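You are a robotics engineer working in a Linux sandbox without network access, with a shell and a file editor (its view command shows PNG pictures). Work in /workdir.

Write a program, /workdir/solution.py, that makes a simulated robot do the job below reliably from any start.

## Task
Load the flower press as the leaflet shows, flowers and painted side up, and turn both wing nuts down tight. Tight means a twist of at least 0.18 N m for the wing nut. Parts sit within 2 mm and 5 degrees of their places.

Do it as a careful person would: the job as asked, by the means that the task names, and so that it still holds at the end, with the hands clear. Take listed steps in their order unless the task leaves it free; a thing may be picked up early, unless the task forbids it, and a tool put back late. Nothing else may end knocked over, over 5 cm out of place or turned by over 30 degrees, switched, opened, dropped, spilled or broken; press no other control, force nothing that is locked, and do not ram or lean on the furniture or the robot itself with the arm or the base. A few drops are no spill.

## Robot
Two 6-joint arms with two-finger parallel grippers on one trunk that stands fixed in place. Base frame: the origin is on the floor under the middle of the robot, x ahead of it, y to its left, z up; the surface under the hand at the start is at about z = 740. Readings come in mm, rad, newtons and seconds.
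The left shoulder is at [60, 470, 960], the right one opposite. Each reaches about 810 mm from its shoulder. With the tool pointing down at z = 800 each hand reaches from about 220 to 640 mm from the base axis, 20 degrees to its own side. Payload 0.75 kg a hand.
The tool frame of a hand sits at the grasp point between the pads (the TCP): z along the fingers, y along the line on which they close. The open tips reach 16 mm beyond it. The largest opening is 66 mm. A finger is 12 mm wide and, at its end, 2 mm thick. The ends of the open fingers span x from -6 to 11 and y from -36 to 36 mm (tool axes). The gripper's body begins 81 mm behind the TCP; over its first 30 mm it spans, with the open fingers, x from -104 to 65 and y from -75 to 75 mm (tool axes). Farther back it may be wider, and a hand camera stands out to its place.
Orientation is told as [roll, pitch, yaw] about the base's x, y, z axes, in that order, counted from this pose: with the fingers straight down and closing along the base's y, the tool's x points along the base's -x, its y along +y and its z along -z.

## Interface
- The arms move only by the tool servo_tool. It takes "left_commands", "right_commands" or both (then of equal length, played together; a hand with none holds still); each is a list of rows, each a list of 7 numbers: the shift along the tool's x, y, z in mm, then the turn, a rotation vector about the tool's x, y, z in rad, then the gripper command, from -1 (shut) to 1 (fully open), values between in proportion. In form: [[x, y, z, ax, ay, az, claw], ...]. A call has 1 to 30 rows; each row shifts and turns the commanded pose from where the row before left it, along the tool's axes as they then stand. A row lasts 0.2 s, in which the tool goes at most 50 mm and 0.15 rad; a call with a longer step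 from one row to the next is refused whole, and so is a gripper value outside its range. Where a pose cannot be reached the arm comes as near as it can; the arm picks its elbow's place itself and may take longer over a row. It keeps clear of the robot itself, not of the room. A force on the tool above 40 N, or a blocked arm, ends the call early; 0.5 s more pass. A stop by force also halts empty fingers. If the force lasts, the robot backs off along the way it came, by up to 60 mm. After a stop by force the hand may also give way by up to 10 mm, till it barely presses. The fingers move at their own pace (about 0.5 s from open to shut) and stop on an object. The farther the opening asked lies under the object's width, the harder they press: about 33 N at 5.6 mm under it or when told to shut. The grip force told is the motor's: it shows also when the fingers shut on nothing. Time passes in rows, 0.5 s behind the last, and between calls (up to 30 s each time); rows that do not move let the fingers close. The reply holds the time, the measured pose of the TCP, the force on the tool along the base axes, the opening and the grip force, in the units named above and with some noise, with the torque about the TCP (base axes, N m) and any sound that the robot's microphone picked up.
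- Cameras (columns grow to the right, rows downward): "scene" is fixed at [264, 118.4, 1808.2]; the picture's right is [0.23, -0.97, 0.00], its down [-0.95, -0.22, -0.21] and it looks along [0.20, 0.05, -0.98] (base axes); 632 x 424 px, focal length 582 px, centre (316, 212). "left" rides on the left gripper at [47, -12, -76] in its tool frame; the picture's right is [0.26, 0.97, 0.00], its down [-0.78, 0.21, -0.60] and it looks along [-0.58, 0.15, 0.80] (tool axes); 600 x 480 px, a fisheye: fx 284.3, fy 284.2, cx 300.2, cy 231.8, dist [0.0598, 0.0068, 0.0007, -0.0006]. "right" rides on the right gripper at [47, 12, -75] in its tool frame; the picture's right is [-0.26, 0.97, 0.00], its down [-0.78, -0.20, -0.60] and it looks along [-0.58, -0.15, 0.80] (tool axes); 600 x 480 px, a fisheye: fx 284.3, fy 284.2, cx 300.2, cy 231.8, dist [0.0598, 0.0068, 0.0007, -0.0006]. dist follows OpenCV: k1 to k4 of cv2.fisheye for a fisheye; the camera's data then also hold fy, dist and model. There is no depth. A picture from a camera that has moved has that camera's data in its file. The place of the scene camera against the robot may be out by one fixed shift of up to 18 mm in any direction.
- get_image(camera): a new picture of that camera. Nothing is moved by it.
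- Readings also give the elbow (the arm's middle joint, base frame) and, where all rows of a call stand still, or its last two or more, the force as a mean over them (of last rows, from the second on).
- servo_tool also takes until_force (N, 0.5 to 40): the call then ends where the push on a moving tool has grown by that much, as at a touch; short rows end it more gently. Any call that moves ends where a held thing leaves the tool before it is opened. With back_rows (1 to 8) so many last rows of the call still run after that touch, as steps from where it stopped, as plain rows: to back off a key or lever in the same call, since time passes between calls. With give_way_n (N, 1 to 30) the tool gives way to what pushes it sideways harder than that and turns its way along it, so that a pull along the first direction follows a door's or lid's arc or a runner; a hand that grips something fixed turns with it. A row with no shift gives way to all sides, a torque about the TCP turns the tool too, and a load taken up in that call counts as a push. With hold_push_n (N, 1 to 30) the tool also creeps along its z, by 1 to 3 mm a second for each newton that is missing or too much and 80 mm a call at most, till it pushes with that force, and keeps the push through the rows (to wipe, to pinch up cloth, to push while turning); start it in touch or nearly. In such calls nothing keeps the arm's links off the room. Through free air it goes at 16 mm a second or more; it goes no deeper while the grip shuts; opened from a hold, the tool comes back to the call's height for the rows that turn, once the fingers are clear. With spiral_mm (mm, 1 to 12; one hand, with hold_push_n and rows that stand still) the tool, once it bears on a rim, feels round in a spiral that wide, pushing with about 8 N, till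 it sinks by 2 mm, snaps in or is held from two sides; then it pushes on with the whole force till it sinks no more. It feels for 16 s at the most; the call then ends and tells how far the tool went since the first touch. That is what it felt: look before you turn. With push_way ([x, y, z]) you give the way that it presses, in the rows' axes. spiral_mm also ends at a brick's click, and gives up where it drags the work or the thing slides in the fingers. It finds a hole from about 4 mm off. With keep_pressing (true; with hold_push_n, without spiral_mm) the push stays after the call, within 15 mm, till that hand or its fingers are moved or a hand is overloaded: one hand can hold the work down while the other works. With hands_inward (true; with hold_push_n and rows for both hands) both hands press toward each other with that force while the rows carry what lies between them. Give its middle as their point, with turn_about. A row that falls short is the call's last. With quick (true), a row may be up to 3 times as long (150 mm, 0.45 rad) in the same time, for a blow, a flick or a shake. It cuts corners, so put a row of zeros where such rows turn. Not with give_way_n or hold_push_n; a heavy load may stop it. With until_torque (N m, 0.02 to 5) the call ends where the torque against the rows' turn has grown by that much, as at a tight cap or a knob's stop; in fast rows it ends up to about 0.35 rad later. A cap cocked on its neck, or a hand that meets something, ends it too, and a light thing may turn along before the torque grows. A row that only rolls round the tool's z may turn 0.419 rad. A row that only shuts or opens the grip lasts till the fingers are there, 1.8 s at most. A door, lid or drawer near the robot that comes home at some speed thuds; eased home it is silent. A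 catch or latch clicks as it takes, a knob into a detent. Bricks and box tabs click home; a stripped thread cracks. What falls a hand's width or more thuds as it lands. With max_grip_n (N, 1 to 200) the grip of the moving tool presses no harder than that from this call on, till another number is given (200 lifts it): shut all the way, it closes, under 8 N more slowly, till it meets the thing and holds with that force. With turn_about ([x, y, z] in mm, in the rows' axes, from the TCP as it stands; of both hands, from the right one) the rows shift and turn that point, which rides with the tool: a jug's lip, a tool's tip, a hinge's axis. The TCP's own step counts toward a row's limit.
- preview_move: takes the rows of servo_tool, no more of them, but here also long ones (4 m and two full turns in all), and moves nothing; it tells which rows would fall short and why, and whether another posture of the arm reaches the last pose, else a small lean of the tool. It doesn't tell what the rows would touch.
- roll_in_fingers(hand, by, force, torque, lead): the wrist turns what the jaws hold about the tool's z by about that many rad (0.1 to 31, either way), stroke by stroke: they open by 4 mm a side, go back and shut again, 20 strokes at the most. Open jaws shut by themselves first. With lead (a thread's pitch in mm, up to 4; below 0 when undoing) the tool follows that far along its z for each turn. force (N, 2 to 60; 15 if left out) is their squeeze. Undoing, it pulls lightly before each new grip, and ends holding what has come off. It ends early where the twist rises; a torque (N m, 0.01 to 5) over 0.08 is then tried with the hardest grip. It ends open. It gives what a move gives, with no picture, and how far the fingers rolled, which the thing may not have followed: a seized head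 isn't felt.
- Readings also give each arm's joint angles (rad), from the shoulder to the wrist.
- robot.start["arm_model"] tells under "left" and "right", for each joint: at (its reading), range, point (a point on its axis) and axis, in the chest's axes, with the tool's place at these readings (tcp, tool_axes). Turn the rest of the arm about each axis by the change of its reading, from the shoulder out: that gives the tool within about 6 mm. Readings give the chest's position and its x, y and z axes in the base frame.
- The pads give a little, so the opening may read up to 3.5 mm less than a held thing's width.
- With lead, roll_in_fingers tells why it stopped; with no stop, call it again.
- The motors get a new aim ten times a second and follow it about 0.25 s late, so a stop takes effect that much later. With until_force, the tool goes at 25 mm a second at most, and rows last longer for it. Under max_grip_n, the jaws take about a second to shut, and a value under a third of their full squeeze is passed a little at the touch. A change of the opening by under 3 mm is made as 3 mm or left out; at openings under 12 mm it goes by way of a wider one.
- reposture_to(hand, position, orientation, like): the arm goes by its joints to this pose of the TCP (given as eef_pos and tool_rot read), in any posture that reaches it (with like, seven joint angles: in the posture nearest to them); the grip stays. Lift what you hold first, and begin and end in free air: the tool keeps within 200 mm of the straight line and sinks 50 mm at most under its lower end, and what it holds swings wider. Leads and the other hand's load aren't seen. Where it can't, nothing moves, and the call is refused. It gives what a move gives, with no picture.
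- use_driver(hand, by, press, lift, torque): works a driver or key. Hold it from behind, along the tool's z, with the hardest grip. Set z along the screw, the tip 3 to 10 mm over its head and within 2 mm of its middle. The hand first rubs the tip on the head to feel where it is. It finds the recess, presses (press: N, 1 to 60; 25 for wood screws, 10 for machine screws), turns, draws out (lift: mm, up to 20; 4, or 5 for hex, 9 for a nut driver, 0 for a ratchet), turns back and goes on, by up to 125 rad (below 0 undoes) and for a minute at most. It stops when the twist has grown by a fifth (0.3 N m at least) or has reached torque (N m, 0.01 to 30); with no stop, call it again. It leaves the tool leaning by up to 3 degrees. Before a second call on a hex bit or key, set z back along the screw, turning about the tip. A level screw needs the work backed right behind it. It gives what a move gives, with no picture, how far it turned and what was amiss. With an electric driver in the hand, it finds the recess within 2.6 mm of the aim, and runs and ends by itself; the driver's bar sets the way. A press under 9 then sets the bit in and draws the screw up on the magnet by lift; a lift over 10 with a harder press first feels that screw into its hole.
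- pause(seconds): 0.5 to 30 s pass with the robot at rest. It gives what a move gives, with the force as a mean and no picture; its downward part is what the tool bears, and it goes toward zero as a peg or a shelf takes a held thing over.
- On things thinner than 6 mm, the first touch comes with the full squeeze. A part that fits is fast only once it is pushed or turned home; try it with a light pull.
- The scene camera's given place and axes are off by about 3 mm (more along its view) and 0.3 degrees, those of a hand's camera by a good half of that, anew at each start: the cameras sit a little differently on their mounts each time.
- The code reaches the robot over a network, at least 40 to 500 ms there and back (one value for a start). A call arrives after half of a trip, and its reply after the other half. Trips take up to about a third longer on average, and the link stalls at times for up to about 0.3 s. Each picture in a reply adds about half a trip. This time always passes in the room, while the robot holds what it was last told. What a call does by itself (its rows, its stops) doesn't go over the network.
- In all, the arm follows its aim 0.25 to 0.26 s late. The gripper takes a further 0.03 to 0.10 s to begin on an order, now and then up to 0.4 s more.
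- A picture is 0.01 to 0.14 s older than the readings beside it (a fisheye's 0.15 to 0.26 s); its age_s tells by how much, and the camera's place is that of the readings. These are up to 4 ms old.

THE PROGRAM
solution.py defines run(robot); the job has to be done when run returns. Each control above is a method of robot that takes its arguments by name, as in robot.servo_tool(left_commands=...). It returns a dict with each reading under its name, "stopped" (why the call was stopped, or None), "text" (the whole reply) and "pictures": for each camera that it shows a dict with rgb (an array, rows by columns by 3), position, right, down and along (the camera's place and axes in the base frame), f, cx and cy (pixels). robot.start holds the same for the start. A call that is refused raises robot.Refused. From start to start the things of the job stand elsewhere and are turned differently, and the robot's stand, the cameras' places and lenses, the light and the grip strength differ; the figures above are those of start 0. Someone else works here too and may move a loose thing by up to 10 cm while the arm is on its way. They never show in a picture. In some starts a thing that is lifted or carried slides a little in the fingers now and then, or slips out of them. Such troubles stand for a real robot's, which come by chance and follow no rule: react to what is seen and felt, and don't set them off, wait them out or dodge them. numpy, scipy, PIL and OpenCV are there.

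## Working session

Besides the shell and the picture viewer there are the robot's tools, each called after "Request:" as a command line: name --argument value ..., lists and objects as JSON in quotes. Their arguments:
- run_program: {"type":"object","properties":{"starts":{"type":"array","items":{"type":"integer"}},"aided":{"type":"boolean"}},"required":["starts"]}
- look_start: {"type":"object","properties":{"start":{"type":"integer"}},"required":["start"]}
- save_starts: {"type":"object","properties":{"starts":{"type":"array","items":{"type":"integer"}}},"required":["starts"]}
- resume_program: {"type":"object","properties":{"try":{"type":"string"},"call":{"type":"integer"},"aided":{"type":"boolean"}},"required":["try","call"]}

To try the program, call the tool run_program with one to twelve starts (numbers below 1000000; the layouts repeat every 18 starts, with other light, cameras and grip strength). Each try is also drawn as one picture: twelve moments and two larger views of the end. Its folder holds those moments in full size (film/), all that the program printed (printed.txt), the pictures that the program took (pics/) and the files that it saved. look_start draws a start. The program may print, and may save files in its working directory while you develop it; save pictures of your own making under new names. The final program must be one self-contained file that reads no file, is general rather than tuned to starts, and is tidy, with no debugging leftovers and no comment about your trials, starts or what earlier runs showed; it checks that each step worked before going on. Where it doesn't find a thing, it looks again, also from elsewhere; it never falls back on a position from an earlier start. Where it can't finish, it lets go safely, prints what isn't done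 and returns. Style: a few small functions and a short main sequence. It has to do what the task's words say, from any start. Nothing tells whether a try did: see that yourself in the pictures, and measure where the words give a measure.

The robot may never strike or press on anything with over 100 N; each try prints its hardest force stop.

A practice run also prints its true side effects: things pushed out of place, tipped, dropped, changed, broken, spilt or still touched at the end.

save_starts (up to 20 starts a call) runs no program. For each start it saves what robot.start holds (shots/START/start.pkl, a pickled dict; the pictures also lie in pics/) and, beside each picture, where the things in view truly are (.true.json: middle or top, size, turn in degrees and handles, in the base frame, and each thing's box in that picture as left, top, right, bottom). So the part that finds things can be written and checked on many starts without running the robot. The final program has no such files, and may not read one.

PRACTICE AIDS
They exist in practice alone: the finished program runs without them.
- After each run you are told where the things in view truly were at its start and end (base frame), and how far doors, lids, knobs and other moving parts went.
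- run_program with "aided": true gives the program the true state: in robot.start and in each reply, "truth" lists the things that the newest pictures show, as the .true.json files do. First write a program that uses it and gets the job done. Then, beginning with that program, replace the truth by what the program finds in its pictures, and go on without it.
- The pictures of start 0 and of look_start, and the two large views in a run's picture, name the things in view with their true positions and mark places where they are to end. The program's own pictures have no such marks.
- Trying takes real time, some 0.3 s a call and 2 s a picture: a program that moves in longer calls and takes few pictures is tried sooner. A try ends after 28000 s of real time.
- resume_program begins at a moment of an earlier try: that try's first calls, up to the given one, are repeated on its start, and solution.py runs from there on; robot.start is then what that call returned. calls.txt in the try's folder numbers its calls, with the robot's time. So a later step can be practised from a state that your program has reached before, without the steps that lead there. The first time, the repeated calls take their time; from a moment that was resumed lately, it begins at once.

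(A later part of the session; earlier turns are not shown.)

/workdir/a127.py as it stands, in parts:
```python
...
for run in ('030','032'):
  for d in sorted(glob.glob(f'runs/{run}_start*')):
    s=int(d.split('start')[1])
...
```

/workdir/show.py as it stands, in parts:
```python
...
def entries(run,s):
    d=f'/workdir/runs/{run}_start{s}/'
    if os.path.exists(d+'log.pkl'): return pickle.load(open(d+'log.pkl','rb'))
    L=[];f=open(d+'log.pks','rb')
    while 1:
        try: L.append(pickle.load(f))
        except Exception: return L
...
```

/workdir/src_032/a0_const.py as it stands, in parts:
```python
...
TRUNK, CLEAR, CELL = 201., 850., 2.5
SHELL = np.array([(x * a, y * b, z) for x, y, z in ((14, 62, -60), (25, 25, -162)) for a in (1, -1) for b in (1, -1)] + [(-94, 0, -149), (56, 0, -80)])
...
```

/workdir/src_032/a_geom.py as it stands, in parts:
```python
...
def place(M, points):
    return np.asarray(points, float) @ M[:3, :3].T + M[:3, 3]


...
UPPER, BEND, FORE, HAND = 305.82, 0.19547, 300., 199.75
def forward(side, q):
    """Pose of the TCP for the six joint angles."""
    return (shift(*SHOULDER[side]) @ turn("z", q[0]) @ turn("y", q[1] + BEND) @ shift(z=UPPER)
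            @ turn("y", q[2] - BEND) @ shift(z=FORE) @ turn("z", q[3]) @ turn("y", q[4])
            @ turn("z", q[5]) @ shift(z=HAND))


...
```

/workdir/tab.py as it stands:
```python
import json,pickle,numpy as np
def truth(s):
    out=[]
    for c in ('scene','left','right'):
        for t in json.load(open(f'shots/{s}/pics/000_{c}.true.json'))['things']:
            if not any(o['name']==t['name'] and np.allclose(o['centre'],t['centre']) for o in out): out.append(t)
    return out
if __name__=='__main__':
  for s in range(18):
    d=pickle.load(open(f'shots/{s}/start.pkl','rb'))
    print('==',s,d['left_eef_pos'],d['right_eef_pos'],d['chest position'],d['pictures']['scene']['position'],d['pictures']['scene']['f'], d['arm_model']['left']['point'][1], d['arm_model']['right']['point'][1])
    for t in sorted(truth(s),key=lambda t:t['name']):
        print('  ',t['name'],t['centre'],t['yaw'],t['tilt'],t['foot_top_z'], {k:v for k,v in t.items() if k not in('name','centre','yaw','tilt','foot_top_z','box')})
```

```bash
cd /workdir && cat src/c_see.py src/d_find.py
```

```text
# ---------------------------------------------------------------- pictures

class View:
    """A picture of a hand camera, and the camera's pose in the frame in which things are sought."""

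    def __init__(self, picture, mount, joints, opening):
        self.joints, self.pose = joints, mount
        self.focal, self.centre = np.array([picture["f"], picture["fy"]]), np.array([picture["cx"], picture["cy"]])
        self.lens = np.r_[picture["dist"][::-1], 1]
        self.clear = self.free_of_fingers(picture["rgb"].shape[:2], opening)
        rgb = cv2.GaussianBlur(picture["rgb"].astype(np.float32), (0, 0), .6) + 2
        r, g, b = cv2.split(rgb)
        table = (g > .97 * r) & (g > 1.1 * b) & (g > 50) & (self.clear > 0)
        self.rgb = rgb / np.median(rgb[table] if table.any() else rgb.reshape(-1, 3), 0)

    def free_of_fingers(self, shape, opening):
        rows, columns = np.indices(shape)
        clear = (np.hypot(columns - self.centre[0], rows - self.centre[1]) < 340) & (rows < 410)
        clear = clear.astype(np.uint8)
        share = np.linspace(0, 1, 6)[:, None, None, None]
        hull = (FINGER[:, None] * share + FINGER * (1 - share)).reshape(-1, 3) + (0, opening / 2, 0)
        for sign in (1, -1):
            cv2.fillConvexPoly(clear, cv2.convexHull(self.pixels(np.eye(4), hull * (1, sign, 1)).astype(np.int32)), 0)
        return cv2.erode(clear, np.ones((7, 7), np.uint8)).astype(np.float32)

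    def pixels(self, pose, points):
        p = place(inv(self.pose) @ pose, points)
        off_axis = np.hypot(p[..., 0], p[..., 1]) + 1e-9
        angle = np.arctan2(off_axis, p[..., 2])
        return p[..., :2] * (angle * np.polyval(self.lens, angle ** 2) / off_axis)[..., None] * self.focal + self.centre

    def colours(self, pose, points):
        """For a 2-D array of points: tint (red and blue, against the table's), brightness and whether seen."""
        pixels = self.pixels(pose, points)
        rgb = sample(self.rgb, pixels)
        return tint_of(rgb), rgb[..., 1], sample(self.clear, pixels) > .99


def tint_of(rgb):
    return np.log((rgb[..., ::2] + 1e-3) / (rgb[..., 1:2] + 1e-3))


def grid(half_x, half_y, step):
    x, y = np.meshgrid(np.arange(-half_x, half_x + step / 2, step), np.arange(-half_y, half_y + step / 2, step))
    return np.dstack([x, y, 0 * x])


def sample(image, pixels):
    return cv2.remap(image, pixels.astype(np.float32), None, cv2.INTER_LINEAR)


def ring(centre, radius, count):
    """Outline of a level circle: rows of point, tangent and weight."""
    a = np.linspace(0, 2 * np.pi, count, endpoint=False)
    return np.c_[centre + radius * np.c_[np.cos(a), np.sin(a), 0 * a], -np.sin(a), np.cos(a), 0 * a, 1 + 0 * a]


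def line(start, end, count, weight=1.):
    way = np.subtract(end, start, dtype=float)
    return np.c_[start + np.outer((np.arange(count) + .5) / count, way), np.tile([*way / norm(way), weight], (count, 1))]


def slab(eye, thickness):
    """Outline of a plate whose top is at z = 0; where a side shows, its edges are less distinct."""
    corners = np.array([(1, -1), (1, 1), (-1, 1), (-1, -1), (1, -1)]) * (85, 27)
    sides = []
    for a, b in zip(corners, corners[1:]):
        shows = (eye[:2] - (a + b) / 2) @ (a + b) > 0
        for z in {-thickness * shows, 0 if thickness > 8 else -thickness * shows}:
            sides.append(line((*a, z), (*b, z), 45, .2 if shows else 1))
    return np.vstack(sides)


def plate_outline(thickness):
    return lambda eye: np.vstack([slab(eye, thickness)] + [ring((x, 0, 0), 3.7, 20) for x in BOLTS])


def bolt_outline(eye, x, low):
    """The silhouette of a bolt, anticlockwise: its flanks and the far rim of its chamfered tip."""
    away = np.array([x - eye[0], -eye[1], 0]) + (1e-6, 0, 0)
    sine, slant = min(3 / norm(away), 1), norm(away) / (eye[2] - BOLT_LENGTH)
    away /= norm(away)
    left, right = ((x, 0, 0) + 3 * (side * np.sqrt(1 - sine ** 2) * np.cross((0, 0, 1), away) - sine * away) for side in (1, -1))
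    rim = ring((x, 0, BOLT_LENGTH - 1), 3, 40)
    outward = (rim[:, :3] - (x, 0, 0)) @ away / 3
    rim[outward * slant > 1, :3] = ring((x, 0, BOLT_LENGTH), 2, 40)[outward * slant > 1, :3]
    foot, top = (0, 0, max(low + 2.5, BOLT_LENGTH - 20)), (0, 0, BOLT_LENGTH - 1.5)
    return np.vstack([line(right + foot, right + top, 12, min(slant, 1)), rim[outward > -sine], line(left + top, left + foot, 12, min(slant, 1))])


def bolts_outline(stack, bolts=BOLTS):
    return lambda eye: np.vstack([bolt_outline(eye, x, stack) for x in bolts])


def press_outline(stack):
    """Outline of the base, whose top is at z = 0, under a stack of some height."""
    return lambda eye: np.vstack([slab(eye, THICKNESS["base"] + stack) + (0, 0, stack, 0, 0, 0, 0), bolts_outline(stack)(eye)])


def washer_outline(eye):
    """Of each of its two walls, the rim that shows against the ground."""
    rows = np.vstack([ring(0, 9, 40), ring(0, 3.5, 20)])
    rows[:, 2] = -2 * ((rows[:, :2] @ eye[:2] > 0) == (np.arange(60) < 40))
    return rows


def nut_outline(eye):
    """Rims of the hub and of the wings: z is the nut's axis, from its foot, and y runs along the wings."""
    parts, face = [], 1.4 * np.sign(eye[0])
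    for z, radius, faces in ((0, 7, eye[2] < 0), (8.3, 6, eye[2] > 8.3)):
        rim = ring((0, 0, z), radius, 24)
        parts += [rim, ring((0, 0, z), 3.4, 16)] if faces else [rim[rim[:, :2] @ eye[:2] > 0]]
    for side in (1, -1):
        for (y, z), (y2, z2) in zip(WING, WING[1:]):
            shows = (z2 - z) * (side * eye[1] - y) > (y2 - y) * (eye[2] - z)
            parts += [line((x, side * y, z), (x, side * y2, z2), 5, .5 if shows else 1) for x in (face, -face)[:1 + shows]]
    rows = np.vstack(parts)
    sight = eye - rows[:, :3]
    x, y, z = (rows[:, :3] + np.arange(1, 26.)[:, None, None] * sight / norm(sight, axis=1, keepdims=True)).T
    hub = (abs(np.hypot(x, y) - 5) < 1.7 - z / 8.3) & (abs(z - 4.15) < 4)
    wing = (abs(x) < 1.2) & np.all([(z2 - z1) * (abs(y) - y1) < (y2 - y1) * (z - z1) for (y1, z1), (y2, z2) in zip(WING, np.roll(WING, -1, 0))], 0)
    return rows[~np.any(hub | wing, 1)]


OUTLINES = {kind: plate_outline(thickness) for kind, thickness in THICKNESS.items()}
OUTLINES.update(base=press_outline(0), washer=washer_outline, nut=nut_outline)


def project(view, pose, outline):
    """The rows of an outline, their pixels and the directions along them in the picture."""
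    rows = outline((inv(pose) @ view.pose)[:3, 3])
    pixels = view.pixels(pose, rows[:, :3])
    along = view.pixels(pose, rows[:, :3] + .1 * rows[:, 3:6]) - pixels
    return rows, pixels, along / (norm(along, axis=1, keepdims=True) + 1e-12)


def trace(view, pose, outline, radius):
    """Finds the edge across each point of an outline, within so many pixels."""
    rows, pixels, along = project(view, pose, outline)
    across = along[:, ::-1] * (-1, 1)
    steps = np.arange(-radius - 1, radius + 1.1, .5)
    spots = pixels[:, None] + across[:, None] * steps[:, None]
    profile = sum(sample(view.rgb, spots + k * along[:, None]) for k in (-1, 0, 1)) @ CONTRAST.T / 3
    slope = norm(profile[:, 2:] - profile[:, :-2], axis=2)
    best = np.argmax(slope[:, 1:-1] * np.exp(-.5 * (steps[2:-2] / radius) ** 2), 1)
    a, b, c = (slope[np.arange(len(rows)), best + k] for k in range(3))
    offset = steps[2 + best] + .5 * np.clip(.5 * (a - c) / np.minimum(a - 2 * b + c, -1e-6), -1, 1)
    seen = sample(view.clear, spots).min(1) > .99
    return rows[seen, :3], (pixels + across * offset[:, None])[seen], across[seen], rows[seen, 6], b[seen] > 4


def fit(view, guess, outline, slack, radii=(12, 8, 5, 3, 2, 2), pivot=None):
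    """Moves a pose until its outline lies on the picture's edges; slack is how far it may shift and turn about a pivot.

    Gives the pose, its information matrix and the share of the visible outline that was matched.
    """
    pivot = guess if pivot is None else pivot
    change, prior, attached = np.zeros(6), np.diag(1 / np.square(slack)), inv(pivot) @ guess

    def misses(change):
        return ((view.pixels(pivot @ twist(change) @ attached, points) - edge) * across).sum(1)

    for radius in radii:
        points, edge, across, worth, found = trace(view, pivot @ twist(change) @ attached, outline, radius)
        slopes = np.stack([misses(change + 1e-4 * e) - misses(change - 1e-4 * e) for e in np.eye(6)], 1) / 2e-4
        for _ in range(3):
            miss = misses(change)
            pull = slopes.T * worth * found / (1 + (miss / (.2 * radius)) ** 2) * (2 / radius) ** 2
            information = pull @ slopes
            change = change - np.linalg.solve(information + prior, pull @ miss + prior @ change)
    return pivot @ twist(change) @ attached, information, worth[found & (abs(misses(change)) < .8)].sum() / (worth.sum() + 8)


def any_edge(view, spots, across):
    step = np.square((sample(view.rgb, spots + 1.5 * across) - sample(view.rgb, spots - 1.5 * across)) @ CONTRAST.T).sum(2)
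    return step / (step + 150)


def outer_edge(view, spots, across):
    """Whether the ground's tint ends just here, as it does at no shadow and at no glint."""
    ground, outer, inner = (tint_of(sample(view.rgb, spots + k * across)) for k in (12, 2, -2))
    return np.exp(-np.square(norm(outer - ground, axis=2) / .15)) - np.exp(-np.square(norm(inner - ground, axis=2) / .15))


def evidence(view, pose, outline, offsets, judge):
    """How much edge a picture shows along an outline, for each of many small shifts of its pose."""
    rows, pixels, along = project(view, pose, outline)
    slopes = [view.pixels(shift(*e) @ pose, rows[:, :3]) - pixels for e in np.eye(3)]
    worth = rows[:, 6] * (sample(view.clear, pixels[None])[0] > .99)
    return judge(view, pixels + np.tensordot(offsets, slopes, 1), along[:, ::-1] * (-1, 1)) @ worth / (worth.sum() + 8)


def seek(view, guesses, outline, slack, span, pivot=None, judge=any_edge, tries=8, radii=(3, 2, 2)):
    """Slides some guesses by up to span mm, level or in a pivot's x and y, and gives the best fit of the likeliest."""
    step = min(norm(guesses[0][:3, 3] - view.pose[:3, 3]) / 150, span / 6)
    offsets = grid(span, span, step).reshape(-1, 3) @ (np.eye(3) if pivot is None else pivot[:3, :3].T)
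    scores = np.array([evidence(view, guess, outline, offsets, judge) for guess in guesses])
    fits = []
    for _ in range(tries):
        which, where = np.unravel_index(scores.argmax(), scores.shape)
        scores[which, norm(offsets - offsets[where], axis=1) < 2.1 * step] = 0
        start = shift(*offsets[where]) @ guesses[which]
        fits.append(fit(view, start, outline, slack, radii, shift(*start[:3, 3]) if pivot is None else pivot))
    return max(fits, key=lambda found: found[2])


# ---------------------------------------------------------------- finding things

class Thing:
    """A part of the press: its kind, its pose, the information matrix of that pose and how well its outline matched."""

    def __init__(self, kind, pose, information=None, matched=0, stack=0, ground=TABLE):
        self.kind, self.pose, self.information, self.matched = kind, pose, information, matched
        self.stack, self.ground = stack, ground

    def outline(self, eye):
        return (press_outline(self.stack) if self.stack else OUTLINES[self.kind])(eye)

    def spot(self):
        """The point 10 mm above its ground about which a wing nut or a washer lies."""
        return np.r_[place(self.pose, BOUNDS[self.kind].mean(0))[:2], self.ground + 10]

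    def covers(self, point, margin=0):
        if self.kind in STANCES:
            return norm((point - self.spot())[:2]) < 15
        return np.all(abs(place(inv(self.pose), point)[:2]) < BOUNDS[self.kind][0, :2] + margin)


def standing(pose):
    """A fitted pose of the base, set level on the table with its x axis to the left."""
    return flat(*pose[:2, 3], RESTING["base"], heading(pose) % np.pi)


def unrolled(pose):
    """A wing nut's pose; if it lies, then turned about its axis until its wings are level."""
    return pose @ turn("z", np.arctan(pose[2, 1] / pose[2, 0])) if pose[2, 2] < .7 else pose


def spot_shapes(mask, seen, step, inner, outer, least):
    """Places and turns at which a map's mask fills one shape and is empty in a rim around it, best first."""
    size = int(norm(outer, axis=1).max() / step) + 1
    angles = np.radians(np.arange(0, 180, 6))
    scores = []
    for angle in angles:
        kernels = np.zeros((2, 2 * size + 1, 2 * size + 1), np.float32)
        for kernel, corners in zip(kernels, (inner, outer)):
            corners = corners @ turn("z", angle)[:2, :2].T / step + size
            cv2.fillPoly(kernel, [np.round(corners * 16).astype(np.int32)], 1, shift=4)
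        kernels[1] -= cv2.dilate(kernels[0], np.ones((5, 5), np.uint8))
        filled, spilt = (cv2.filter2D(np.where(seen, mask, unknown).astype(np.float32), -1, kernel / kernel.sum())
                         for kernel, unknown in zip(kernels, (.6, .3)))
        scores.append(filled - spilt)
    best, which = np.max(scores, 0), np.argmax(scores, 0)
    peaks = np.argwhere((best > least) & (best == cv2.dilate(best, np.ones((size | 1, size | 1), np.uint8))))
    return [(tuple(p), angles[which[tuple(p)]]) for p in sorted(peaks, key=lambda p: -best[tuple(p)])]


def box(half_x, half_y):
    return np.array([(1., 1), (-1, 1), (-1, -1), (1, -1)]) * (half_x, half_y)


def has_bolts(view, pose, stack=0):
    """Whether metal shows where the bolts would stand, on a top that is in view and of another colour."""
    bolts, _, seen = view.colours(pose, [[(bolt, 0, z) for z in np.linspace(max(stack + 3, 10), 45, 18)] for bolt in BOLTS])
    top, _, shown = view.colours(pose @ shift(z=stack), grid(81, 21, 6))
    return (np.sum((norm(bolts - METAL, axis=2) < .17) & seen) > max(.6 * seen.sum(), 10)
            and np.mean((norm(top - METAL, axis=2) > .15) & (norm(top, axis=2) > .17) & shown) > .5)


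def kind_of_plate(view, pose):
    """Tells a plate by the colour of its margin, its flowers and its bolts or holes; None if it is no plate."""
    points = grid(81, 23, 1)
    tint, light, seen = view.colours(pose, points)
    x, y = abs(points[..., 0]), abs(points[..., 1])
    if seen.mean() < .65:
        return None
    margin = seen & (y > 19)
    red, blue = ground = np.median(tint[margin], 0)
    flowers = tint[seen & (x < 55) & (y < 16) & (norm(tint - ground, axis=2) > .25)]
    holes = [light[seen & (np.hypot(points[..., 0] - b, y) < 2.5)] for b in BOLTS]
    holes = [np.median(hole) < .82 * np.median(light[margin]) for hole in holes if len(hole) > 15]
    plain = len(flowers) < 300
    if plain and red > .3 and blue < 0 and has_bolts(view, pose):
        return "base"
    if not holes or not all(holes):
        return None
    if plain:
        return "pad" if red > .3 and blue < 0 else None
    if blue > 0:
        return "fern" if red > .25 else "daisy"
    return "violet" if np.median(flowers[:, 1]) > .4 else "board"


def table_map(view, height, step):
    """The table below a view as a map: its points, their tint, and which of them are well seen."""
    span = min(1.7 * (view.pose[2, 3] - TABLE), 450)
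    points = grid(span, span, step) + (*view.pose[:2, 3], height)
    tint, _, seen = view.colours(np.eye(4), points)
    seen &= (norm(points - view.pose[:3, 3], axis=2) < 2 * (view.pose[2, 3] - TABLE)) & (abs(points[..., 0] - 520) < 330) & (abs(points[..., 1]) < 760)
    x, y, width, height = cv2.boundingRect(seen.astype(np.uint8))
    part = np.s_[max(y - 20, 0):y + height + 20, max(x - 20, 0):x + width + 20]
    return points[part], tint[part], seen[part]


def oblongs(view, height, half_x=85, half_y=27):
    """Places and turns of the oblongs of some size that stand out from the table."""
    points, tint, seen = table_map(view, height, 2.5)
    shapes = spot_shapes(norm(tint, axis=2) > .2, seen, 2.5, box(half_x - 3, half_y - 3), box(half_x + 11, half_y + 11), .42)
    return [(*points[at][:2], yaw) for at, yaw in shapes]


def find_press(view, stack):
    """The base, standing level with a stack of some height on it."""
    found = []
    for x, y, yaw in oblongs(view, RESTING["base"] + stack / 2):
        guesses = [flat(x, y, RESTING["base"], yaw + more) for more in (-.05, 0, .05)]
        pose, information, matched = seek(view, guesses, press_outline(stack), (15, 15, 1, .003, .003, .2), 12, radii=(6, 3, 2, 2))
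        if matched > .6 and has_bolts(view, pose, stack):
            found.append(Thing("base", standing(pose), information, matched, stack))
    return found


def find_plates(view):
    plates = []
    for x, y, yaw in oblongs(view, TABLE + 16):
        pose = fit(view, flat(x, y, TABLE + 16, yaw), OUTLINES["pad"], LOOSE)[0]
        kind = kind_of_plate(view, pose)
        if kind:
            level = flat(x, y, RESTING.get(kind, TABLE + 12), heading(pose))
            pose, information, matched = max((fit(view, start, OUTLINES[kind], LOOSE, (8, 5, 3, 2, 2)) for start in (pose, level)), key=lambda found: found[2])
            if matched > (.6 if kind == "base" else .7) and all(norm(pose[:3, 3] - other.pose[:3, 3]) > 30 for other in plates):
                plates.append(Thing(kind, pose, information, matched))
    return plates


def metal_spots(view, ground=TABLE):
    """Small patches of metal that lie at some height within the table's bounds: their areas and places."""
    points, tint, seen = table_map(view, ground + 10, 1.25)
    bare = (norm(tint, axis=2) < .17) & seen
    metal = (norm(tint - METAL, axis=2) < .15) & seen & ~bare
    radius = norm(grid(32.5, 32.5, 1.25), axis=2)
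    area = cv2.filter2D(metal * 1., -1, np.clip(1 - (radius / 20) ** 2, 0, 1)) - cv2.filter2D(np.where(seen, metal, .1), -1, 1. * (abs(radius - 27) < 5))
    within = cv2.erode(bare.astype(np.uint8), np.ones((11, 11), np.uint8))
    if within.any():
        cv2.fillConvexPoly(within, cv2.convexHull(cv2.findNonZero(within)), 1)
    peaks = (area > 25) & (area == cv2.dilate(area, np.ones((21, 21), np.uint8))) & (within > 0) & (abs(points[..., 0] - 473) < 257)
    return list(zip(area[peaks], points[peaks]))


def turn_washer(view, pose):
    """A washer's pose with the y axis where fingers find room: across the ridge that bears it, or else beside the ridge."""
    if pose[2, 2] < .985:
        return pose @ turn("z", np.arctan2(pose[2, 1], pose[2, 0]))
    yaw = next((yaw for *rest, yaw in oblongs(view, TABLE + 4, 39, 20) if norm(rest - pose[:2, 3]) < 60), 0)
    return flat(*pose[:3, 3], yaw + np.pi / 2 * (pose[2, 3] > RIDGE - 5))


def metal_share(view, kind, pose):
    """How much of a washer, a standing nut's hub or a lying nut's wings shows as metal while the ground about it does not."""
    def share(points):
        tint, _, seen = view.colours(np.eye(4), points[None])
        return np.mean((norm(tint - METAL, axis=2) < .2) & (norm(tint, axis=2) > .12) & seen)

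    wings = np.array([(0, side * y, z) for y, z in (WING + WING.mean(0)) / 2 for side in (1, -1)])
    body = ring(0, 6.2, 24) if kind == "washer" else ring((0, 0, 8), 4.7, 24) if pose[2, 2] > .7 else wings
    points = place(pose, body[:, :3])
    return share(points) * min(1.3 - share(ring(points.mean(0), 24, 24)[:, :3]), 1)


def small_guesses(view, spot, kind):
    """The ways in which a wing nut or a washer may lie about a spot 10 mm above its ground, fitted to a near view."""
    for stance in STANCES[kind]:
        step = 10 if kind == "nut" else 30 if stance[2, 2] < 1 else 360
        guesses = [flat(*spot - (0, 0, 10), yaw) @ stance for yaw in np.radians(np.arange(0, 360, step))]
        pose, _, matched = seek(view, guesses, OUTLINES[kind], SMALL_SLACK[kind], 8, tries=5)
        matched *= metal_share(view, kind, pose)
        if matched > .3:
            yield Thing(kind, pose, matched=matched, ground=spot[2] - 10)


def confirm_small(view, guesses):
    """The guess that a view from another side bears out best; None if it bears out none."""
    for thing in guesses:
        pose, _, matched = seek(view, [thing.pose], thing.outline, SMALL_SLACK[thing.kind], 4, tries=3)
        thing.matched = np.sqrt(thing.matched * matched * metal_share(view, thing.kind, pose))
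    thing = max(guesses, key=lambda thing: thing.matched)
    if thing.matched > .39:
        thing.pose = turn_washer(view, thing.pose) if thing.kind == "washer" else unrolled(thing.pose)
        return thing


def washer_on(view, seat):
    """The pose of a washer that lies flat around a bolt near a seat, and how well it shows."""
    pose, _, matched = seek(view, [seat], lambda eye: washer_outline(eye)[:40], (1, 1, 1, .003, .003, .01), 8)
    hole = np.median(view.colours(pose, ring(0, 1.2, 8)[None, :, :3])[0][0], 0)
    note("seated", (inv(seat) @ pose)[:3, 3], round(matched, 2), round(metal_share(view, "washer", pose), 2), round(norm(hole - METAL), 2))
    record("fit", "washer", pose)
    return pose, matched * metal_share(view, "washer", pose) * (norm(hole - METAL) < .2)


def nut_on(view, seat, heights=(0, 3, 6), span=5):
    """The pose of a wing nut that stands at one of some heights above a seat, and how well it shows."""
    guesses = [seat @ flat(0, 0, z, yaw) for z in heights for yaw in np.arange(0, np.pi, .1)]
    pose, _, matched = seek(view, guesses, nut_outline, (1, 1, 1, .01, .01, .1), span)
    note("nut", (inv(seat) @ pose)[:3, 3].round(1), round(heading(pose), 2), round(matched, 2))
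    record("fit", "nut", pose)
    return pose, matched
```

```bash
cd /workdir && grep -n -E "STEP|TROUBLE|stopped|STROKE|TIGHT|SNUG|END" runs/032_start159/notes.txt | tail -90; cat ed.py; cat a92.py | head -50
```

```text
1:STEP survey - t 0.0 call 0
10:STEP clear_site - t 218.2 call 91
20:stopped left None ["left hand out of reach, approached as far as the arm can: row 3 (row 3: the arm would meet the robot's body; short by 13.0 mm and 0.0 rad)"]
22:stopped left None ["left hand out of reach, approached as far as the arm can: row 2 (row 2: the arm would meet the robot's body; short by 12.0 mm and 0.0 rad)"]
23:TROUBLE the hand was stopped on its way to the nut
24:STEP clear_site - t 299.7 call 127
31:stopped left None ["left hand out of reach, approached as far as the arm can: row 3 (row 3: the arm would meet the robot's body; short by 15.0 mm and 0.0 rad)"]
33:stopped left None ["left hand out of reach, approached as far as the arm can: row 2 (row 2: the arm would meet the robot's body; short by 11.0 mm and 0.0 rad)"]
34:TROUBLE the hand was stopped on its way to the nut
35:STEP clear_site - t 460.4 call 196
42:stopped left None ["left hand out of reach, approached as far as the arm can: row 1 (row 1: the arm would meet the robot's body; short by 5.0 mm and 0.017 rad)"]
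44:stopped left None ["left hand out of reach, approached as far as the arm can: row 2 (row 2: the arm would meet the robot's body; short by 12.0 mm and 0.0 rad)"]
45:TROUBLE the hand was stopped on its way to the nut
46:STEP clear_site - t 621.6 call 265
53:stopped left None ["left hand out of reach, approached as far as the arm can: row 3 (row 3: the arm would meet the robot's body; short by 14.0 mm and 0.0 rad)"]
55:stopped left None ["left hand out of reach, approached as far as the arm can: row 2 (row 2: the arm would meet the robot's body; short by 11.0 mm and 0.0 rad)"]
56:TROUBLE the hand was stopped on its way to the nut
57:STEP clear_site - t 790.0 call 336
64:stopped left None ["left hand out of reach, approached as far as the arm can: row 3 (row 3: the arm would meet the robot's body; short by 13.0 mm and 0.0 rad)"]
66:stopped left None ["left hand out of reach, approached as far as the arm can: row 2 (row 2: the arm would meet the robot's body; short by 13.0 mm and 0.0 rad)"]
67:TROUBLE the hand was stopped on its way to the nut
68:STEP clear_site - t 954.1 call 406
75:stopped left None ["left hand out of reach, approached as far as the arm can: row 3 (row 3: the arm would meet the robot's body; short by 12.0 mm and 0.0 rad)"]
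77:stopped left None ["left hand out of reach, approached as far as the arm can: row 2 (row 2: the arm would meet the robot's body; short by 13.0 mm and 0.0 rad)"]
78:TROUBLE the hand was stopped on its way to the nut
79:STEP clear_site - t 1118.9 call 476
102:STEP bring_base - t 1373.4 call 593
112:STEP add_layer pad t 1432.0 call 624
126:STEP add_layer daisy t 1491.7 call 656
140:STEP add_layer pad t 1553.1 call 688
154:STEP add_layer violet t 1610.8 call 723
161:stopped left stopped in row 6 (left hand): the held thing left the tool; the commanded pose is now the measured one []
162:TROUBLE the violet did not come up
168:STEP add_layer violet t 1785.0 call 801
182:STEP add_layer pad t 1849.1 call 838
198:STEP add_layer fern t 1899.2 call 870
212:STEP add_layer pad t 1965.6 call 906
226:STEP add_layer board t 2037.2 call 947
240:STEP add_washer -70 t 2092.4 call 980
256:STEP add_washer 70 t 2147.9 call 1012
272:STEP start_nut -70 t 2195.1 call 1042
296:STEP start_nut 70 t 2261.0 call 1075
316:STEP tighten -70 t 2324.8 call 1108
326:STROKE 1 0.0 False
329:STROKE 2 0.0 False
332:STROKE 3 0.0 False
335:STROKE 4 0.0 False
338:STROKE 5 0.0 False
341:STROKE 6 0.0 False
344:STROKE 7 0.0 False
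347:STROKE 8 0.0 False
350:STROKE 9 0.0 False
353:STROKE 10 0.0 False
356:stopped right stopped in row 5 (right hand): the held thing left the tool; the commanded pose is now the measured one []
357:STROKE 11 0.0 False
360:stopped right stopped in row 11 (right hand): the held thing left the tool; the commanded pose is now the measured one []
361:   roll t 2682.3 lag [25.  0.] q5 2.18 Tz 0.06 w 18.4 1.8 stopped in row 11 (right hand): the held thing left the tool; the comm 
362:STROKE 12 0.0 False
365:stopped right stopped in row 12 (right hand): the torque grew by the amount asked; the commanded pose is now the measured one []
366:   roll t 2713.6 lag [26.  0.] q5 -0.83 Tz 0.14 w 19.2 4.2 stopped in row 12 (right hand): the torque grew by the amount asked; t 
370:STROKE 13 0.01 True
373:stopped right stopped in row 12 (right hand): the torque grew by the amount asked; the commanded pose is now the measured one []
374:   roll t 2737.8 lag [25.  0.] q5 -0.83 Tz 0.09 w 18.6 2.2 stopped in row 12 (right hand): the torque grew by the amount asked; t 
382:stopped right stopped in row 5 (right hand): the held thing left the tool; the commanded pose is now the measured one []
383:STROKE 14 0.09 True
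384:TIGHT after 14
386:STEP tighten 70 t 2772.2 call 1315
396:STROKE 1 0.0 False
399:STROKE 2 0.0 False
402:STROKE 3 0.0 False
405:STROKE 4 0.0 False
408:STROKE 5 0.0 False
411:STROKE 6 0.0 False
414:STROKE 7 0.0 False
417:STROKE 8 0.0 False
420:STROKE 9 0.0 False
423:STROKE 10 0.0 False
426:STROKE 11 0.0 False
429:stopped left stopped in row 4 (left hand): the held thing left the tool; the commanded pose is now the measured one []
430:STROKE 12 0.0 False
433:stopped left stopped in row 12 (left hand): the torque grew by the amount asked; the commanded pose is now the measured one []
434:   roll t 3122.4 lag [21.  0.] q5 -0.25 Tz 0.07 w 18.0 1.9 stopped in row 12 (left hand): the torque grew by the amount asked; th 
438:STROKE 13 0.01 True
441:stopped left stopped in row 12 (left hand): the torque grew by the amount asked; the commanded pose is now the measured one []
442:   roll t 3142.0 lag [21.  0.] q5 -0.23 Tz 0.12 w 18.0 1.9 stopped in row 12 (left hand): the torque grew by the amount asked; th 
446:STROKE 14 0.01 True
447:TIGHT after 14
449:END 3175.9 []
def sub(f,a,b,n=1):
    s=open(f).read(); assert a in s,(f,a); open(f,'w').write(s.replace(a,b) if n==0 else s.replace(a,b,n))
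def between(f,a,b,new):
    s=open(f).read();i=s.index(a);j=s.index(b,i) if b else len(s);open(f,'w').write(s[:i]+new+s[j:])
K,C,D,E,F,G,H,I,J=[f'/workdir/src/{x}.py' for x in('a0_const','c_see','d_find','e_arm','f_survey','g_plan','h_skills','i_steps','j_main')]
from a63 import *
S27=[108,110,111,112,114,116,117,119,120,121,123,125]
def bolt_fits(run,starts,step):
    for s in starts:
        last=None;n='';cur='';T=None
        for e in entries(run,s):
            if e[0]=='truth': T=e[1]
            if e[0]=='pic': last=e
            if e[0]=='note':
                n=e[1]
                if n.startswith('STEP'): cur=n
            if e[0]=='fit' and n.startswith('bolts') and cur.split()[1]==step:
                yield s,cur,last,e,n,T; n=''
if __name__=='__main__':
    ims=[];D=[]
    for s,cur,e,f,n,T in bolt_fits('027',S27,sys.argv[1]):
        b=int(cur.split()[2]);v=view(e)
        D.append((s,b,e,f[2],T))
        ims.append(crop(v,f[2],bolts_outline(37,[b]),(b,0,44),16,230,f'{s} {n[6:20]}'))
    pickle.dump(D,open(f'bolts_{sys.argv[1]}.pkl','wb'))
    print(len(ims));sheet(ims[:30],6,1)
```

```bash
cd /workdir && sed -n 1,34p runs/032_start159/notes.txt | cut -c1-260; sed -n 79,102p runs/032_start159/notes.txt | cut -c1-260; cat a29.py | head -60
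```

```text
STEP survey - t 0.0 call 0
calibrated 18 6 [ 0.1 -0.  -0.   0.  -0.5  0.4 -0.4 -0.4  1.8 -0.6 -0.1  0.  -0.1  0.1  0.4 -0.1  0.3] [0.98 1.32 8.02]
calibrated 16 4 [-0.3 -0.4  0.4  0.5  1.   0.5  0.4  0.3 -0.5 -0.7  0.3  0.2  0.2  0.  -0.  -0.   0.1] [1.25 1.72 2.49]
calibrated 38 8 [-0.4  0.1 -0.   0.  -0.5  0.4 -0.6 -0.6  1.7 -0.9  0.   0.2 -0.2  0.4  0.4 -0.2  0.2 -0.9 -0.3  0.3  0.5  1.   0.4  0.4  0.3 -0.6 -0.8  0.3  0.2  0.2 -0.3 -0.  -0.  -0. ] [1.22 1.66 8.07]
small [332.72 149.27 750.  ] [0.83, 0.7, 0.58] ('washer', array([338.63, 143.19, 755.72]), np.float64(1.0))
small [412.25 187.3  750.  ] [0.67, 0.46, 0.44] ('nut', array([418.63, 191.82, 746.64]), np.float64(-0.01))
small [330.61 364.9  750.  ] [0.7, 0.56, 0.51] ('nut', array([338.53, 359.72, 746.97]), np.float64(-0.0))
small [395.22  83.02 750.  ] [0.85, 0.62, 0.56] ('washer', array([396.71,  76.88, 755.65]), np.float64(1.0))
groups {} [('base', 0.9, 523.0, 97.0, 754.0), ('daisy', 0.96, 430.0, -139.0, 758.0), ('board', 0.95, 310.0, -113.0, 753.0), ('pad', 0.95, 403.0, -220.0, 758.0), ('fern', 0.93, 458.0, -59.0, 757.0), ('pad', 0.89, 494.0, 279.0, 758.0), ('pad', 0.86, 504.0, 364.0
STEP clear_site - t 218.2 call 91
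plan ('left', 'nut', array([419., 192., 747.]), 0, np.float64(3.7), array([280., 270., 741.]))
refit nut [ -0.02  -1.04  -1.06 -47.41   3.95   0.1 ] 0.65
refit nut [-0.27 -0.4   0.02  4.02 -3.01  0.37] 0.72
at grasp [ 0.81 -0.9  -0.02 -0.4   0.81  1.61]
in hand nut [-0.05 -1.06 -0.09 -3.86 -1.66 -4.61] 0.69 32.8 [-6.24 -0.08 20.18]
in hand nut [-0.58 -0.28 -0.15 -2.84 50.29 -3.75] 0.57 32.8 [-6.35 -0.3  20.46]
set down [-0.34 -0.23  0.64 -2.92 -1.79  1.85]
small [280.   271.69 750.  ] [0.52] ('nut', array([280.6 , 268.68, 739.95]), np.float64(1.0))
plan ('left', 'nut', array([339., 360., 747.]), 0, np.float64(4.6), array([340., 345., 741.]))
stopped left None ["left hand out of reach, approached as far as the arm can: row 3 (row 3: the arm would meet the robot's body; short by 13.0 mm and 0.0 rad)"]
refit nut [-0.03 -0.64  0.43 -8.45  5.12  0.03] 0.66
stopped left None ["left hand out of reach, approached as far as the arm can: row 2 (row 2: the arm would meet the robot's body; short by 12.0 mm and 0.0 rad)"]
TROUBLE the hand was stopped on its way to the nut
STEP clear_site - t 299.7 call 127
small [338.63 143.19 750.  ] [0.84, 0.66, 0.57] ('washer', array([337.88, 143.81, 755.79]), np.float64(1.0))
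small [331.1  364.71 750.  ] [0.68, 0.59, 0.49] ('nut', array([338.04, 359.97, 746.86]), np.float64(-0.01))
small [396.71  76.88 750.  ] [0.86, 0.75, 0.62] ('washer', array([395.72,  76.87, 755.76]), np.float64(1.0))
small [280.61 268.7  750.  ] [0.55] ('nut', array([280.42, 269.57, 740.02]), np.float64(1.0))
groups {} [('base', 0.81, 522.0, 98.0, 754.0), ('daisy', 0.96, 430.0, -139.0, 758.0), ('fern', 0.94, 458.0, -58.0, 757.0), ('pad', 0.92, 494.0, 279.0, 757.0), ('pad', 0.92, 403.0, -221.0, 758.0), ('board', 0.91, 310.0, -113.0, 755.0), ('violet', 0.9, 522.0, 53
plan ('left', 'nut', array([338., 360., 747.]), 0, np.float64(4.7), array([340., 345., 741.]))
stopped left None ["left hand out of reach, approached as far as the arm can: row 3 (row 3: the arm would meet the robot's body; short by 15.0 mm and 0.0 rad)"]
refit nut [-0.06 -0.47  0.   -3.69  6.18  0.48] 0.69
stopped left None ["left hand out of reach, approached as far as the arm can: row 2 (row 2: the arm would meet the robot's body; short by 11.0 mm and 0.0 rad)"]
TROUBLE the hand was stopped on its way to the nut
STEP clear_site - t 1118.9 call 476
small [339.01 143.56 750.  ] [0.86, 0.64, 0.57] ('washer', array([338.28, 143.67, 755.82]), np.float64(1.0))
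small [331.1  364.76 750.  ] [0.65, 0.5, 0.47] ('nut', array([338.23, 360.26, 747.09]), np.float64(0.0))
small [396.58  76.71 750.  ] [0.85, 0.61, 0.6] ('washer', array([396.48,  77.09, 755.92]), np.float64(1.0))
small [280.15 269.4  750.  ] [0.55] ('nut', array([280.17, 269.19, 739.96]), np.float64(1.0))
groups {} [('base', 0.84, 523.0, 98.0, 754.0), ('daisy', 0.95, 430.0, -139.0, 756.0), ('pad', 0.95, 403.0, -220.0, 758.0), ('board', 0.94, 310.0, -111.0, 755.0), ('fern', 0.93, 459.0, -58.0, 758.0), ('pad', 0.88, 504.0, 363.0, 759.0), ('pad', 0.87, 493.0, 279.
plan None
plan ('left', 'nut', array([338., 360., 747.]), 0, np.float64(1.4), array([331., 345., 747.]))
refit nut [ 0.02  0.08 -0.19  7.82 12.97  0.21] 0.74
refit nut [   0.08    0.07   -0.37  -11.36   -0.15 -339.45] 0.59
at grasp [-0.61  0.01  1.02 -1.15 -0.47  1.7 ]
in hand nut [-0.45 -0.11  0.18 -3.4  75.67 15.64] 0.62 32.8 [-9.31 -0.31  8.4 ]
in hand nut [ -0.22  -0.     0.17  -0.29 -34.63   3.83] 0.66 32.8 [-9.43 -0.36  8.17]
set down [ 0.78  0.56  0.86 -4.84 -3.56  1.57]
small [339.5 345.  750. ] [0.69, 0.51, 0.36] ('nut', array([331.55, 342.54, 746.89]), np.float64(0.0))
plan ('left', 'nut', array([332., 343., 747.]), 0, np.float64(5.3), array([340., 345., 741.]))
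refit nut [  0.15   0.19   0.6   -3.92  15.59 343.32] 0.62
refit nut [  0.06  -0.2    0.24 -11.65  20.34 338.66] 0.76
at grasp [0.04 0.17 0.77 1.   0.81 3.02]
in hand nut [ 0.33 -0.26  0.06 -7.13 20.71 15.77] 0.8 31.6 [13.26 -0.25 16.26]
in hand nut [ -0.15   0.01   0.07  -4.91 -36.42  12.37] 0.7 31.6 [12.91 -0.09 16.72]
set down [ 1.09  0.71 -0.07 -0.08 -1.4   2.27]
small [340.   346.69 750.  ] [0.61] ('nut', array([339.01, 344.46, 739.96]), np.float64(1.0))
STEP bring_base - t 1373.4 call 593
# offline plan check on true layouts
import time,sys
exec(open('/workdir/solution.py').read())
from tab import truth
from dev import NAMES
note=lambda *a:None
RNG=np.random.default_rng(int(sys.argv[4]))
class FakeArm(Arm):
    def __init__(s,side): s.side=side;s.sign=1 if side=='left' else -1;s.adjust(RNG.normal(size=len(ERRORS))*float(sys.argv[3]))
def layout(s):
    job=Job.__new__(Job);job.arms=[FakeArm('left'),FakeArm('right')];job.table=Table();job.table.bare[:]=True;job.layers=[];job.things=[];job.mishaps=0;job.dice=RNG;job.washers=[];job.strokes={}
    for t in truth(s):
        k=NAMES.get(t['name']);x,y,_=t['centre'];yaw=np.radians(t['yaw']);top=t['foot_top_z'][1]
        def paint(M,hx,hy): 
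            m=job.table.bare.astype(np.uint8);cv2.fillConvexPoly(m,np.round(job.table.cells(place(M,np.c_[box(hx,hy),[0]*4]))).astype(np.int32),0);job.table.bare=m>0
        if t['name']=='washer rest': paint(flat(x,y,0,yaw),39,20)
        elif t['name']=='drying rest':
            for o in(-45,45): paint(flat(x,y,0,yaw)@shift(y=o),t['size'][0]/2,5)
        elif k=='nut': job.things.append(Thing(k,flat(x,y,747,yaw+np.pi/2*int(sys.argv[1]))@shift(x=-9)@turn('y',np.pi/2)))
        elif k=='washer': job.things.append(Thing(k,flat(x,y,756,yaw-np.pi/2)))
        else: job.things.append(Thing(k,flat(x,y,754 if k=='base' else 752 if k=='board' else top,yaw)))
    return job
def desc(c):
    a,t,g,goal=c;M=t.pose@g.pose;N=goal@g.pose
    return f'{t.kind}:{a.side[0]}{np.degrees(np.arccos(-M[2,2])):.0f}/{np.degrees(np.arccos(-N[2,2])):.0f}'
class Done(Exception): pass
def carry(job,*c):
    out.append(desc(c)+str(c[3][:2,3].round().astype(int)));t=c[1];job.table.bare|=job.table.heights([],[t])<=TABLE
    t.pose=flat(*c[3][:2,3],TABLE,heading(c[3])) if t.kind=='nut' and c[3][2,2]>.7 else c[3]
def fit_on(*a): raise Done
move_nut=carry
def measure_press(job,*a): job.press.pose=standing(job.press.pose)
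def study(*a): pass
def look_at(*a): pass
def calibrate(*a): pass
_plan=plan
def plan(*a):
    global last
    last=_plan(*a);return last
if __name__=='__main__':
  for s in eval(sys.argv[2]):
    job=layout(s);t0=time.time();out=[]
    for a in job.arms: a.sightings=[]
    steps=[(clear_site,),(bring_base,),*[(add_layer,k) for k in LAYERS],*[(add_washer,b) for b in BOLTS],*[(start_nut,b) for b in BOLTS]]
    for st,*a in steps:
        try: st(job,*a)
        except Trouble as e: out.append(f'FAIL {st.__name__}')
        except Done:
            c=last;job.things.remove(c[1])
            if st is add_layer: job.layers.append(a[0]);job.press.stack=job.stack()
            if st is start_nut: out.append(desc(c))
    out.append('drift%d'%next((d for d in range(0,30,2) if not workable(job,shift(-d)@job.press.pose)),30)+' gap%.0f'%room(job,[job.press])(place(job.press.pose,grid(85,27,9).reshape(-1,3))).min())
    print(s,*out,f'{time.time()-t0:.0f}s',flush=True)
```

```bash
cd /workdir && grep -n "" runs/032_start160/notes.txt | sed -n '/STEP start_nut/,$p' | cut -c1-250 | head -80; ls runs/032_start160
```

```text
190:STEP start_nut -70 t 1541.5 call 624
191:plan ('right', 'nut', array([ 282., -181.,  740.]), 0, np.float64(0.0), array([271., -63., 802.]))
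192:plan ('right', 'nut', array([ 282., -181.,  740.]), 0, np.float64(0.0), array([271., -63., 802.]))
193:refit nut [ 1.24  0.23 -0.03 -0.45 -1.88 -0.11] 0.69
194:refit nut [-0.22  0.55  0.05 -0.72  5.43 -2.21] 0.63
195:at grasp [ 0.11 -0.43  0.13 -1.6   2.29 -0.49]
196:in hand nut [ 0.23 -0.19 -0.32 -0.96 -1.15 -0.  ] 0.7 32.6 [ 0.06  0.21 22.54]
197:press [-0.41  0.46  0.85  0.78 -4.88 -5.11] 0.66
198:seated [ 1.09 -1.8  -0.05] 0.83 1.0 0.07
199:bolts [ 1.06 -1.69 -0.05  0.01 -0.   -0.  ] 0.83
200:in hand nut [-0.07 -0.07 -0.08  1.65 13.41  0.  ] 0.76 32.6 [ 0.14  0.12 22.5 ]
201:lined up 5 [-0.06  0.01] [5.78]
202:in hand nut [  0.23   0.15  -0.31   4.51 -11.22  -0.05] 0.78 32.6 [ 0.25  0.22 22.16]
203:SUNK nut [1.77] 0.015 [0.4, -1.2, 1.8]
204:   started t 1610.5 lag [20. 11.] q5 2.49 Tz 0.09 w 32.6 22.9  
205:FOOT [-71.57  -0.96  44.56] [([274.0, 2.0, 771.0], 91.0), ([275.0, -68.0, 807.0], -169.0)]
206:press [-2.4   0.13  0.15  0.45  0.54 18.95] 0.74
207:nut [0.2 0.5 3.5] 1.78 0.8
208:truth [([274.0, 2.0, 771.0], 91.0), ([275.0, -68.0, 807.0], -169.0)]
209:press [-0.15  0.18  0.29 -0.01 -1.49  2.01] 0.83
210:STEP start_nut 70 t 1624.5 call 658
211:plan ('left', 'nut', array([281., 225., 740.]), 0, np.float64(0.0), array([268.,  75., 802.]))
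212:plan ('left', 'nut', array([281., 225., 740.]), 0, np.float64(0.0), array([268.,  75., 802.]))
213:refit nut [ 0.16 -0.39 -0.02  0.03  1.37 -2.17] 0.73
214:refit nut [-0.02  0.1   0.03  0.89 -1.33  2.8 ] 0.73
215:at grasp [-0.54  0.68 -0.77 -1.76 -0.1   2.61]
216:in hand nut [ -0.02   0.64  -0.27   1.86 -19.67  -0.02] 0.78 32.6 [ 0.27 -0.11 23.46]
217:press [ 0.74 -0.01 -0.02  0.32  0.15 -1.83] 0.76
218:seated [ 1.01 -0.48 -0.33] 0.83 1.0 0.05
219:bolts [ 0.89 -0.58 -0.33  0.01  0.04 -0.  ] 0.83
220:in hand nut [ 0.98 -0.33  0.06 -0.16  8.61  0.03] 0.84 32.6 [ 1.35 -0.43 23.54]
221:lined up 3 [ 0.3  -0.25] [4.35]
222:in hand nut [ -0.06   0.08   0.12   2.21 -12.87  -0.01] 0.73 32.6 [ 1.13 -0.38 23.64]
223:SUNK nut [-0.13] 0.015 [-4.6, 8.9, 0.4]
224:in hand nut [ -0.01   0.02  -0.15  -0.47 -17.76  -0.12] 0.79 32.6 [ 0.9  -0.35 23.46]
225:SUNK nut [0.1] 0.026 [3.0, -4.7, 11.6]
226:in hand nut [-0.2  -0.   -0.03  0.4  21.48  0.12] 0.74 32.6 [ 0.97 -0.35 23.46]
227:SUNK nut [0.09] 0.036 [-0.4, 3.0, 12.9]
228:TROUBLE the nut did not go onto the press
229:stopped left stopped in row 8 (left hand): the force on the tool passed its limit at 40 N (the readings are from after the stop); the commanded pose is now the measured one []
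230:press [-0.16 -1.22  0.03 -0.04  0.11 -3.75] 0.53
231:nut [0.2 1.3 6.3] 1.12 0.68
232:press [-0.59  0.91 -0.17  0.7  -0.7  -3.7 ] 0.69
233:nut [ 0.1 -0.3  3.5] 1.58 0.83
234:groups {} [('base', 0.61, 246.0, 160.0, 754.0)]
235:STEP tighten -70 t 1816.6 call 736
236:plan None
237:TROUBLE found no way to take the press
238:press [-0.69  0.11  0.7  -0.01 -4.99 -9.92] 0.68
239:nut [0.9 0.  6.4] 1.12 0.72
240:press [ 0.44  0.02  0.22 -0.44 -0.47  5.5 ] 0.68
241:nut [ 2.2 -0.6  3.1] 1.58 0.73
242:groups {} [('base', 0.65, 246.0, 160.0, 754.0)]
243:STEP tighten -70 t 1923.7 call 779
244:plan None
245:TROUBLE found no way to take the press
246:press [ 1.38 -0.33  0.22 -0.35  2.44 -8.76] 0.56
247:nut [-1.   1.   5.9] 1.12 0.76
248:press [-1.72  0.88 -0.   -0.46 -1.06  3.13] 0.64
249:nut [ 0.1 -1.   3.3] 1.59 0.81
250:groups {} [('base', 0.6, 246.0, 161.0, 754.0)]
251:STEP tighten -70 t 2035.6 call 822
252:plan None
253:TROUBLE found no way to take the press
254:press [ 0.64 -0.22 -0.    0.37 -0.86 -6.19] 0.67
255:nut [-0.2  0.1  6.2] 1.13 0.76
256:press [-0.62 -0.2  -0.22  0.34  0.46  3.38] 0.59
257:nut [1.  0.2 6.2] 1.59 0.75
258:groups {} [('base', 0.67, 246.0, 160.0, 754.0)]
259:STEP tighten -70 t 2145.2 call 865
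260:plan None
261:TROUBLE found no way to take the press
262:press [ 0.55 -0.25  0.23  0.3   0.79 -7.04] 0.74
263:nut [-0.6  0.9  6. ] 1.12 0.77
264:press [-0.99  0.07 -0.17  0.1  -0.39  0.46] 0.79
265:nut [0.8 0.2 5.9] 1.59 0.73
266:groups {} [('base', 0.62, 246.0, 160.0, 754.0)]
267:STEP tighten -70 t 2257.2 call 908
268:plan None
269:TROUBLE found no way to take the press
calls.txt
film
film.png
log.pks
notes.txt
pics
printed.txt
solution.py
state_0.pkl
state_112.pkl
state_243.pkl
state_276.pkl
state_307.pkl
state_345.pkl
state_378.pkl
state_414.pkl
state_448.pkl
state_482.pkl
state_513.pkl
state_557.pkl
state_590.pkl
state_624.pkl
state_658.pkl
state_694.pkl
state_737.pkl
state_780.pkl
state_823.pkl
state_866.pkl
state_909.pkl
state_95.pkl
state_952.pkl
```

```bash
cd /workdir && cat > a130.py <<'EOF'
from a92 import *
import glob
# all "out of reach" stops over recent runs
for run in ('030','032'):
  for d in sorted(glob.glob(f'runs/{run}_start*')):
    s=int(d.split('start')[1]);pend=None
    for e in entries(run,s):
        if e[0]=='note' and 'out of reach' in e[1]: pend=e[1]
        elif e[0]=='move' and pend:
            side=e[1];M=forward(side,e[3]);N=forward(side,e[4])
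            w=M[:3,3]-HAND*M[:3,2]
            x,y,z=place(M,SHELL).T
            print(run,s,side,'tcp',M[:3,3].round(),'z',M[:3,2].round(2),'x',M[:3,0].round(2),'wrist',w.round(),'q',e[3].round(2),'margin',(np.min(x+.5*np.maximum(z-806,0))-TRUNK).round(),pend[pend.find('(row'):][:70])
            pend=None
EOF
python a130.py
```

```text
030 133 left tcp [208.  44. 838.] z [-0.01  0.03 -1.  ] x [-0.77  0.64  0.02] wrist [ 210.   38. 1038.] q [-1.24  0.52  1.59  0.    1.06 -0.55] margin 3.0 (row 3: the arm would meet the robot's body; short by 8.0 mm and 0.0 r
030 133 left tcp [207.  48. 838.] z [-0.01  0.03 -1.  ] x [-0.77  0.64  0.02] wrist [ 209.   42. 1038.] q [-1.24  0.5   1.61  0.    1.05 -0.55] margin 2.0 (row 3: the arm would meet the robot's body; short by 13.0 mm and 0.0 
030 143 left tcp [298. 195. 800.] z [ 0.46  0.45 -0.77] x [0.52 0.56 0.64] wrist [206. 105. 953.] q [-1.19  0.54  1.93  0.72  1.11  0.67] margin 3.0 (row 5: the arm would meet the robot's body; short by 12.0 mm and 0.0 
032 159 left tcp [303. 379. 807.] z [ 0.37 -0.23 -0.9 ] x [ 0.79 -0.43  0.43] wrist [229. 424. 987.] q [-0.26 -0.02  2.74 -1.68  0.12 -1.24] margin 20.0 (row 3: the arm would meet the robot's body; short by 13.0 mm and 0.0 
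032 159 left tcp [319. 373. 774.] z [ 0.39 -0.22 -0.89] x [ 0.79 -0.42  0.45] wrist [241. 417. 953.] q [-0.28  0.19  2.7  -2.67  0.22 -0.28] margin 16.0 (row 2: the arm would meet the robot's body; short by 12.0 mm and 0.0 
032 159 left tcp [302. 379. 807.] z [ 0.37 -0.22 -0.9 ] x [ 0.79 -0.43  0.43] wrist [228. 424. 987.] q [-0.27 -0.02  2.75 -1.73  0.12 -1.21] margin 18.0 (row 3: the arm would meet the robot's body; short by 15.0 mm and 0.0 
032 159 left tcp [319. 373. 774.] z [ 0.39 -0.22 -0.89] x [ 0.79 -0.42  0.45] wrist [241. 417. 953.] q [-0.29  0.19  2.71 -2.68  0.23 -0.27] margin 15.0 (row 2: the arm would meet the robot's body; short by 11.0 mm and 0.0 
032 159 left tcp [301. 383. 805.] z [ 0.44 -0.27 -0.86] x [ 0.74 -0.43  0.51] wrist [213. 437. 977.] q [-0.21 -0.    2.81 -2.37  0.25 -0.48] margin 4.0 (row 1: the arm would meet the robot's body; short by 5.0 mm and 0.017
032 159 left tcp [318. 375. 773.] z [ 0.45 -0.26 -0.85] x [ 0.75 -0.4   0.52] wrist [227. 426. 944.] q [-0.26  0.22  2.76 -2.79  0.39 -0.12] margin 1.0 (row 2: the arm would meet the robot's body; short by 12.0 mm and 0.0 
032 159 left tcp [302. 379. 807.] z [ 0.37 -0.22 -0.9 ] x [ 0.79 -0.42  0.44] wrist [228. 424. 987.] q [-0.27 -0.02  2.75 -1.75  0.12 -1.19] margin 18.0 (row 3: the arm would meet the robot's body; short by 14.0 mm and 0.0 
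032 159 left tcp [319. 373. 774.] z [ 0.39 -0.22 -0.89] x [ 0.79 -0.42  0.45] wrist [241. 417. 953.] q [-0.29  0.19  2.7  -2.68  0.23 -0.27] margin 15.0 (row 2: the arm would meet the robot's body; short by 11.0 mm and 0.0 
032 159 left tcp [303. 379. 807.] z [ 0.37 -0.22 -0.9 ] x [ 0.79 -0.43  0.43] wrist [229. 423. 987.] q [-0.27 -0.02  2.74 -1.64  0.12 -1.29] margin 20.0 (row 3: the arm would meet the robot's body; short by 13.0 mm and 0.0 
032 159 left tcp [319. 373. 774.] z [ 0.39 -0.22 -0.9 ] x [ 0.79 -0.42  0.44] wrist [242. 417. 953.] q [-0.29  0.19  2.7  -2.67  0.22 -0.28] margin 16.0 (row 2: the arm would meet the robot's body; short by 13.0 mm and 0.0 
032 159 left tcp [303. 379. 807.] z [ 0.37 -0.23 -0.9 ] x [ 0.79 -0.43  0.44] wrist [229. 424. 987.] q [-0.27 -0.02  2.74 -1.73  0.12 -1.2 ] margin 19.0 (row 3: the arm would meet the robot's body; short by 12.0 mm and 0.0 
032 159 left tcp [319. 373. 774.] z [ 0.39 -0.22 -0.89] x [ 0.79 -0.41  0.45] wrist [240. 417. 953.] q [-0.29  0.19  2.71 -2.71  0.23 -0.25] margin 14.0 (row 2: the arm would meet the robot's body; short by 13.0 mm and 0.0 
032 161 left tcp [299. 194. 799.] z [ 0.45  0.45 -0.77] x [0.54 0.55 0.64] wrist [209. 103. 952.] q [-1.19  0.55  1.91  0.72  1.12  0.7 ] margin 3.0 (row 4: the arm would meet the robot's body; short by 4.0 mm and 0.0 r
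```

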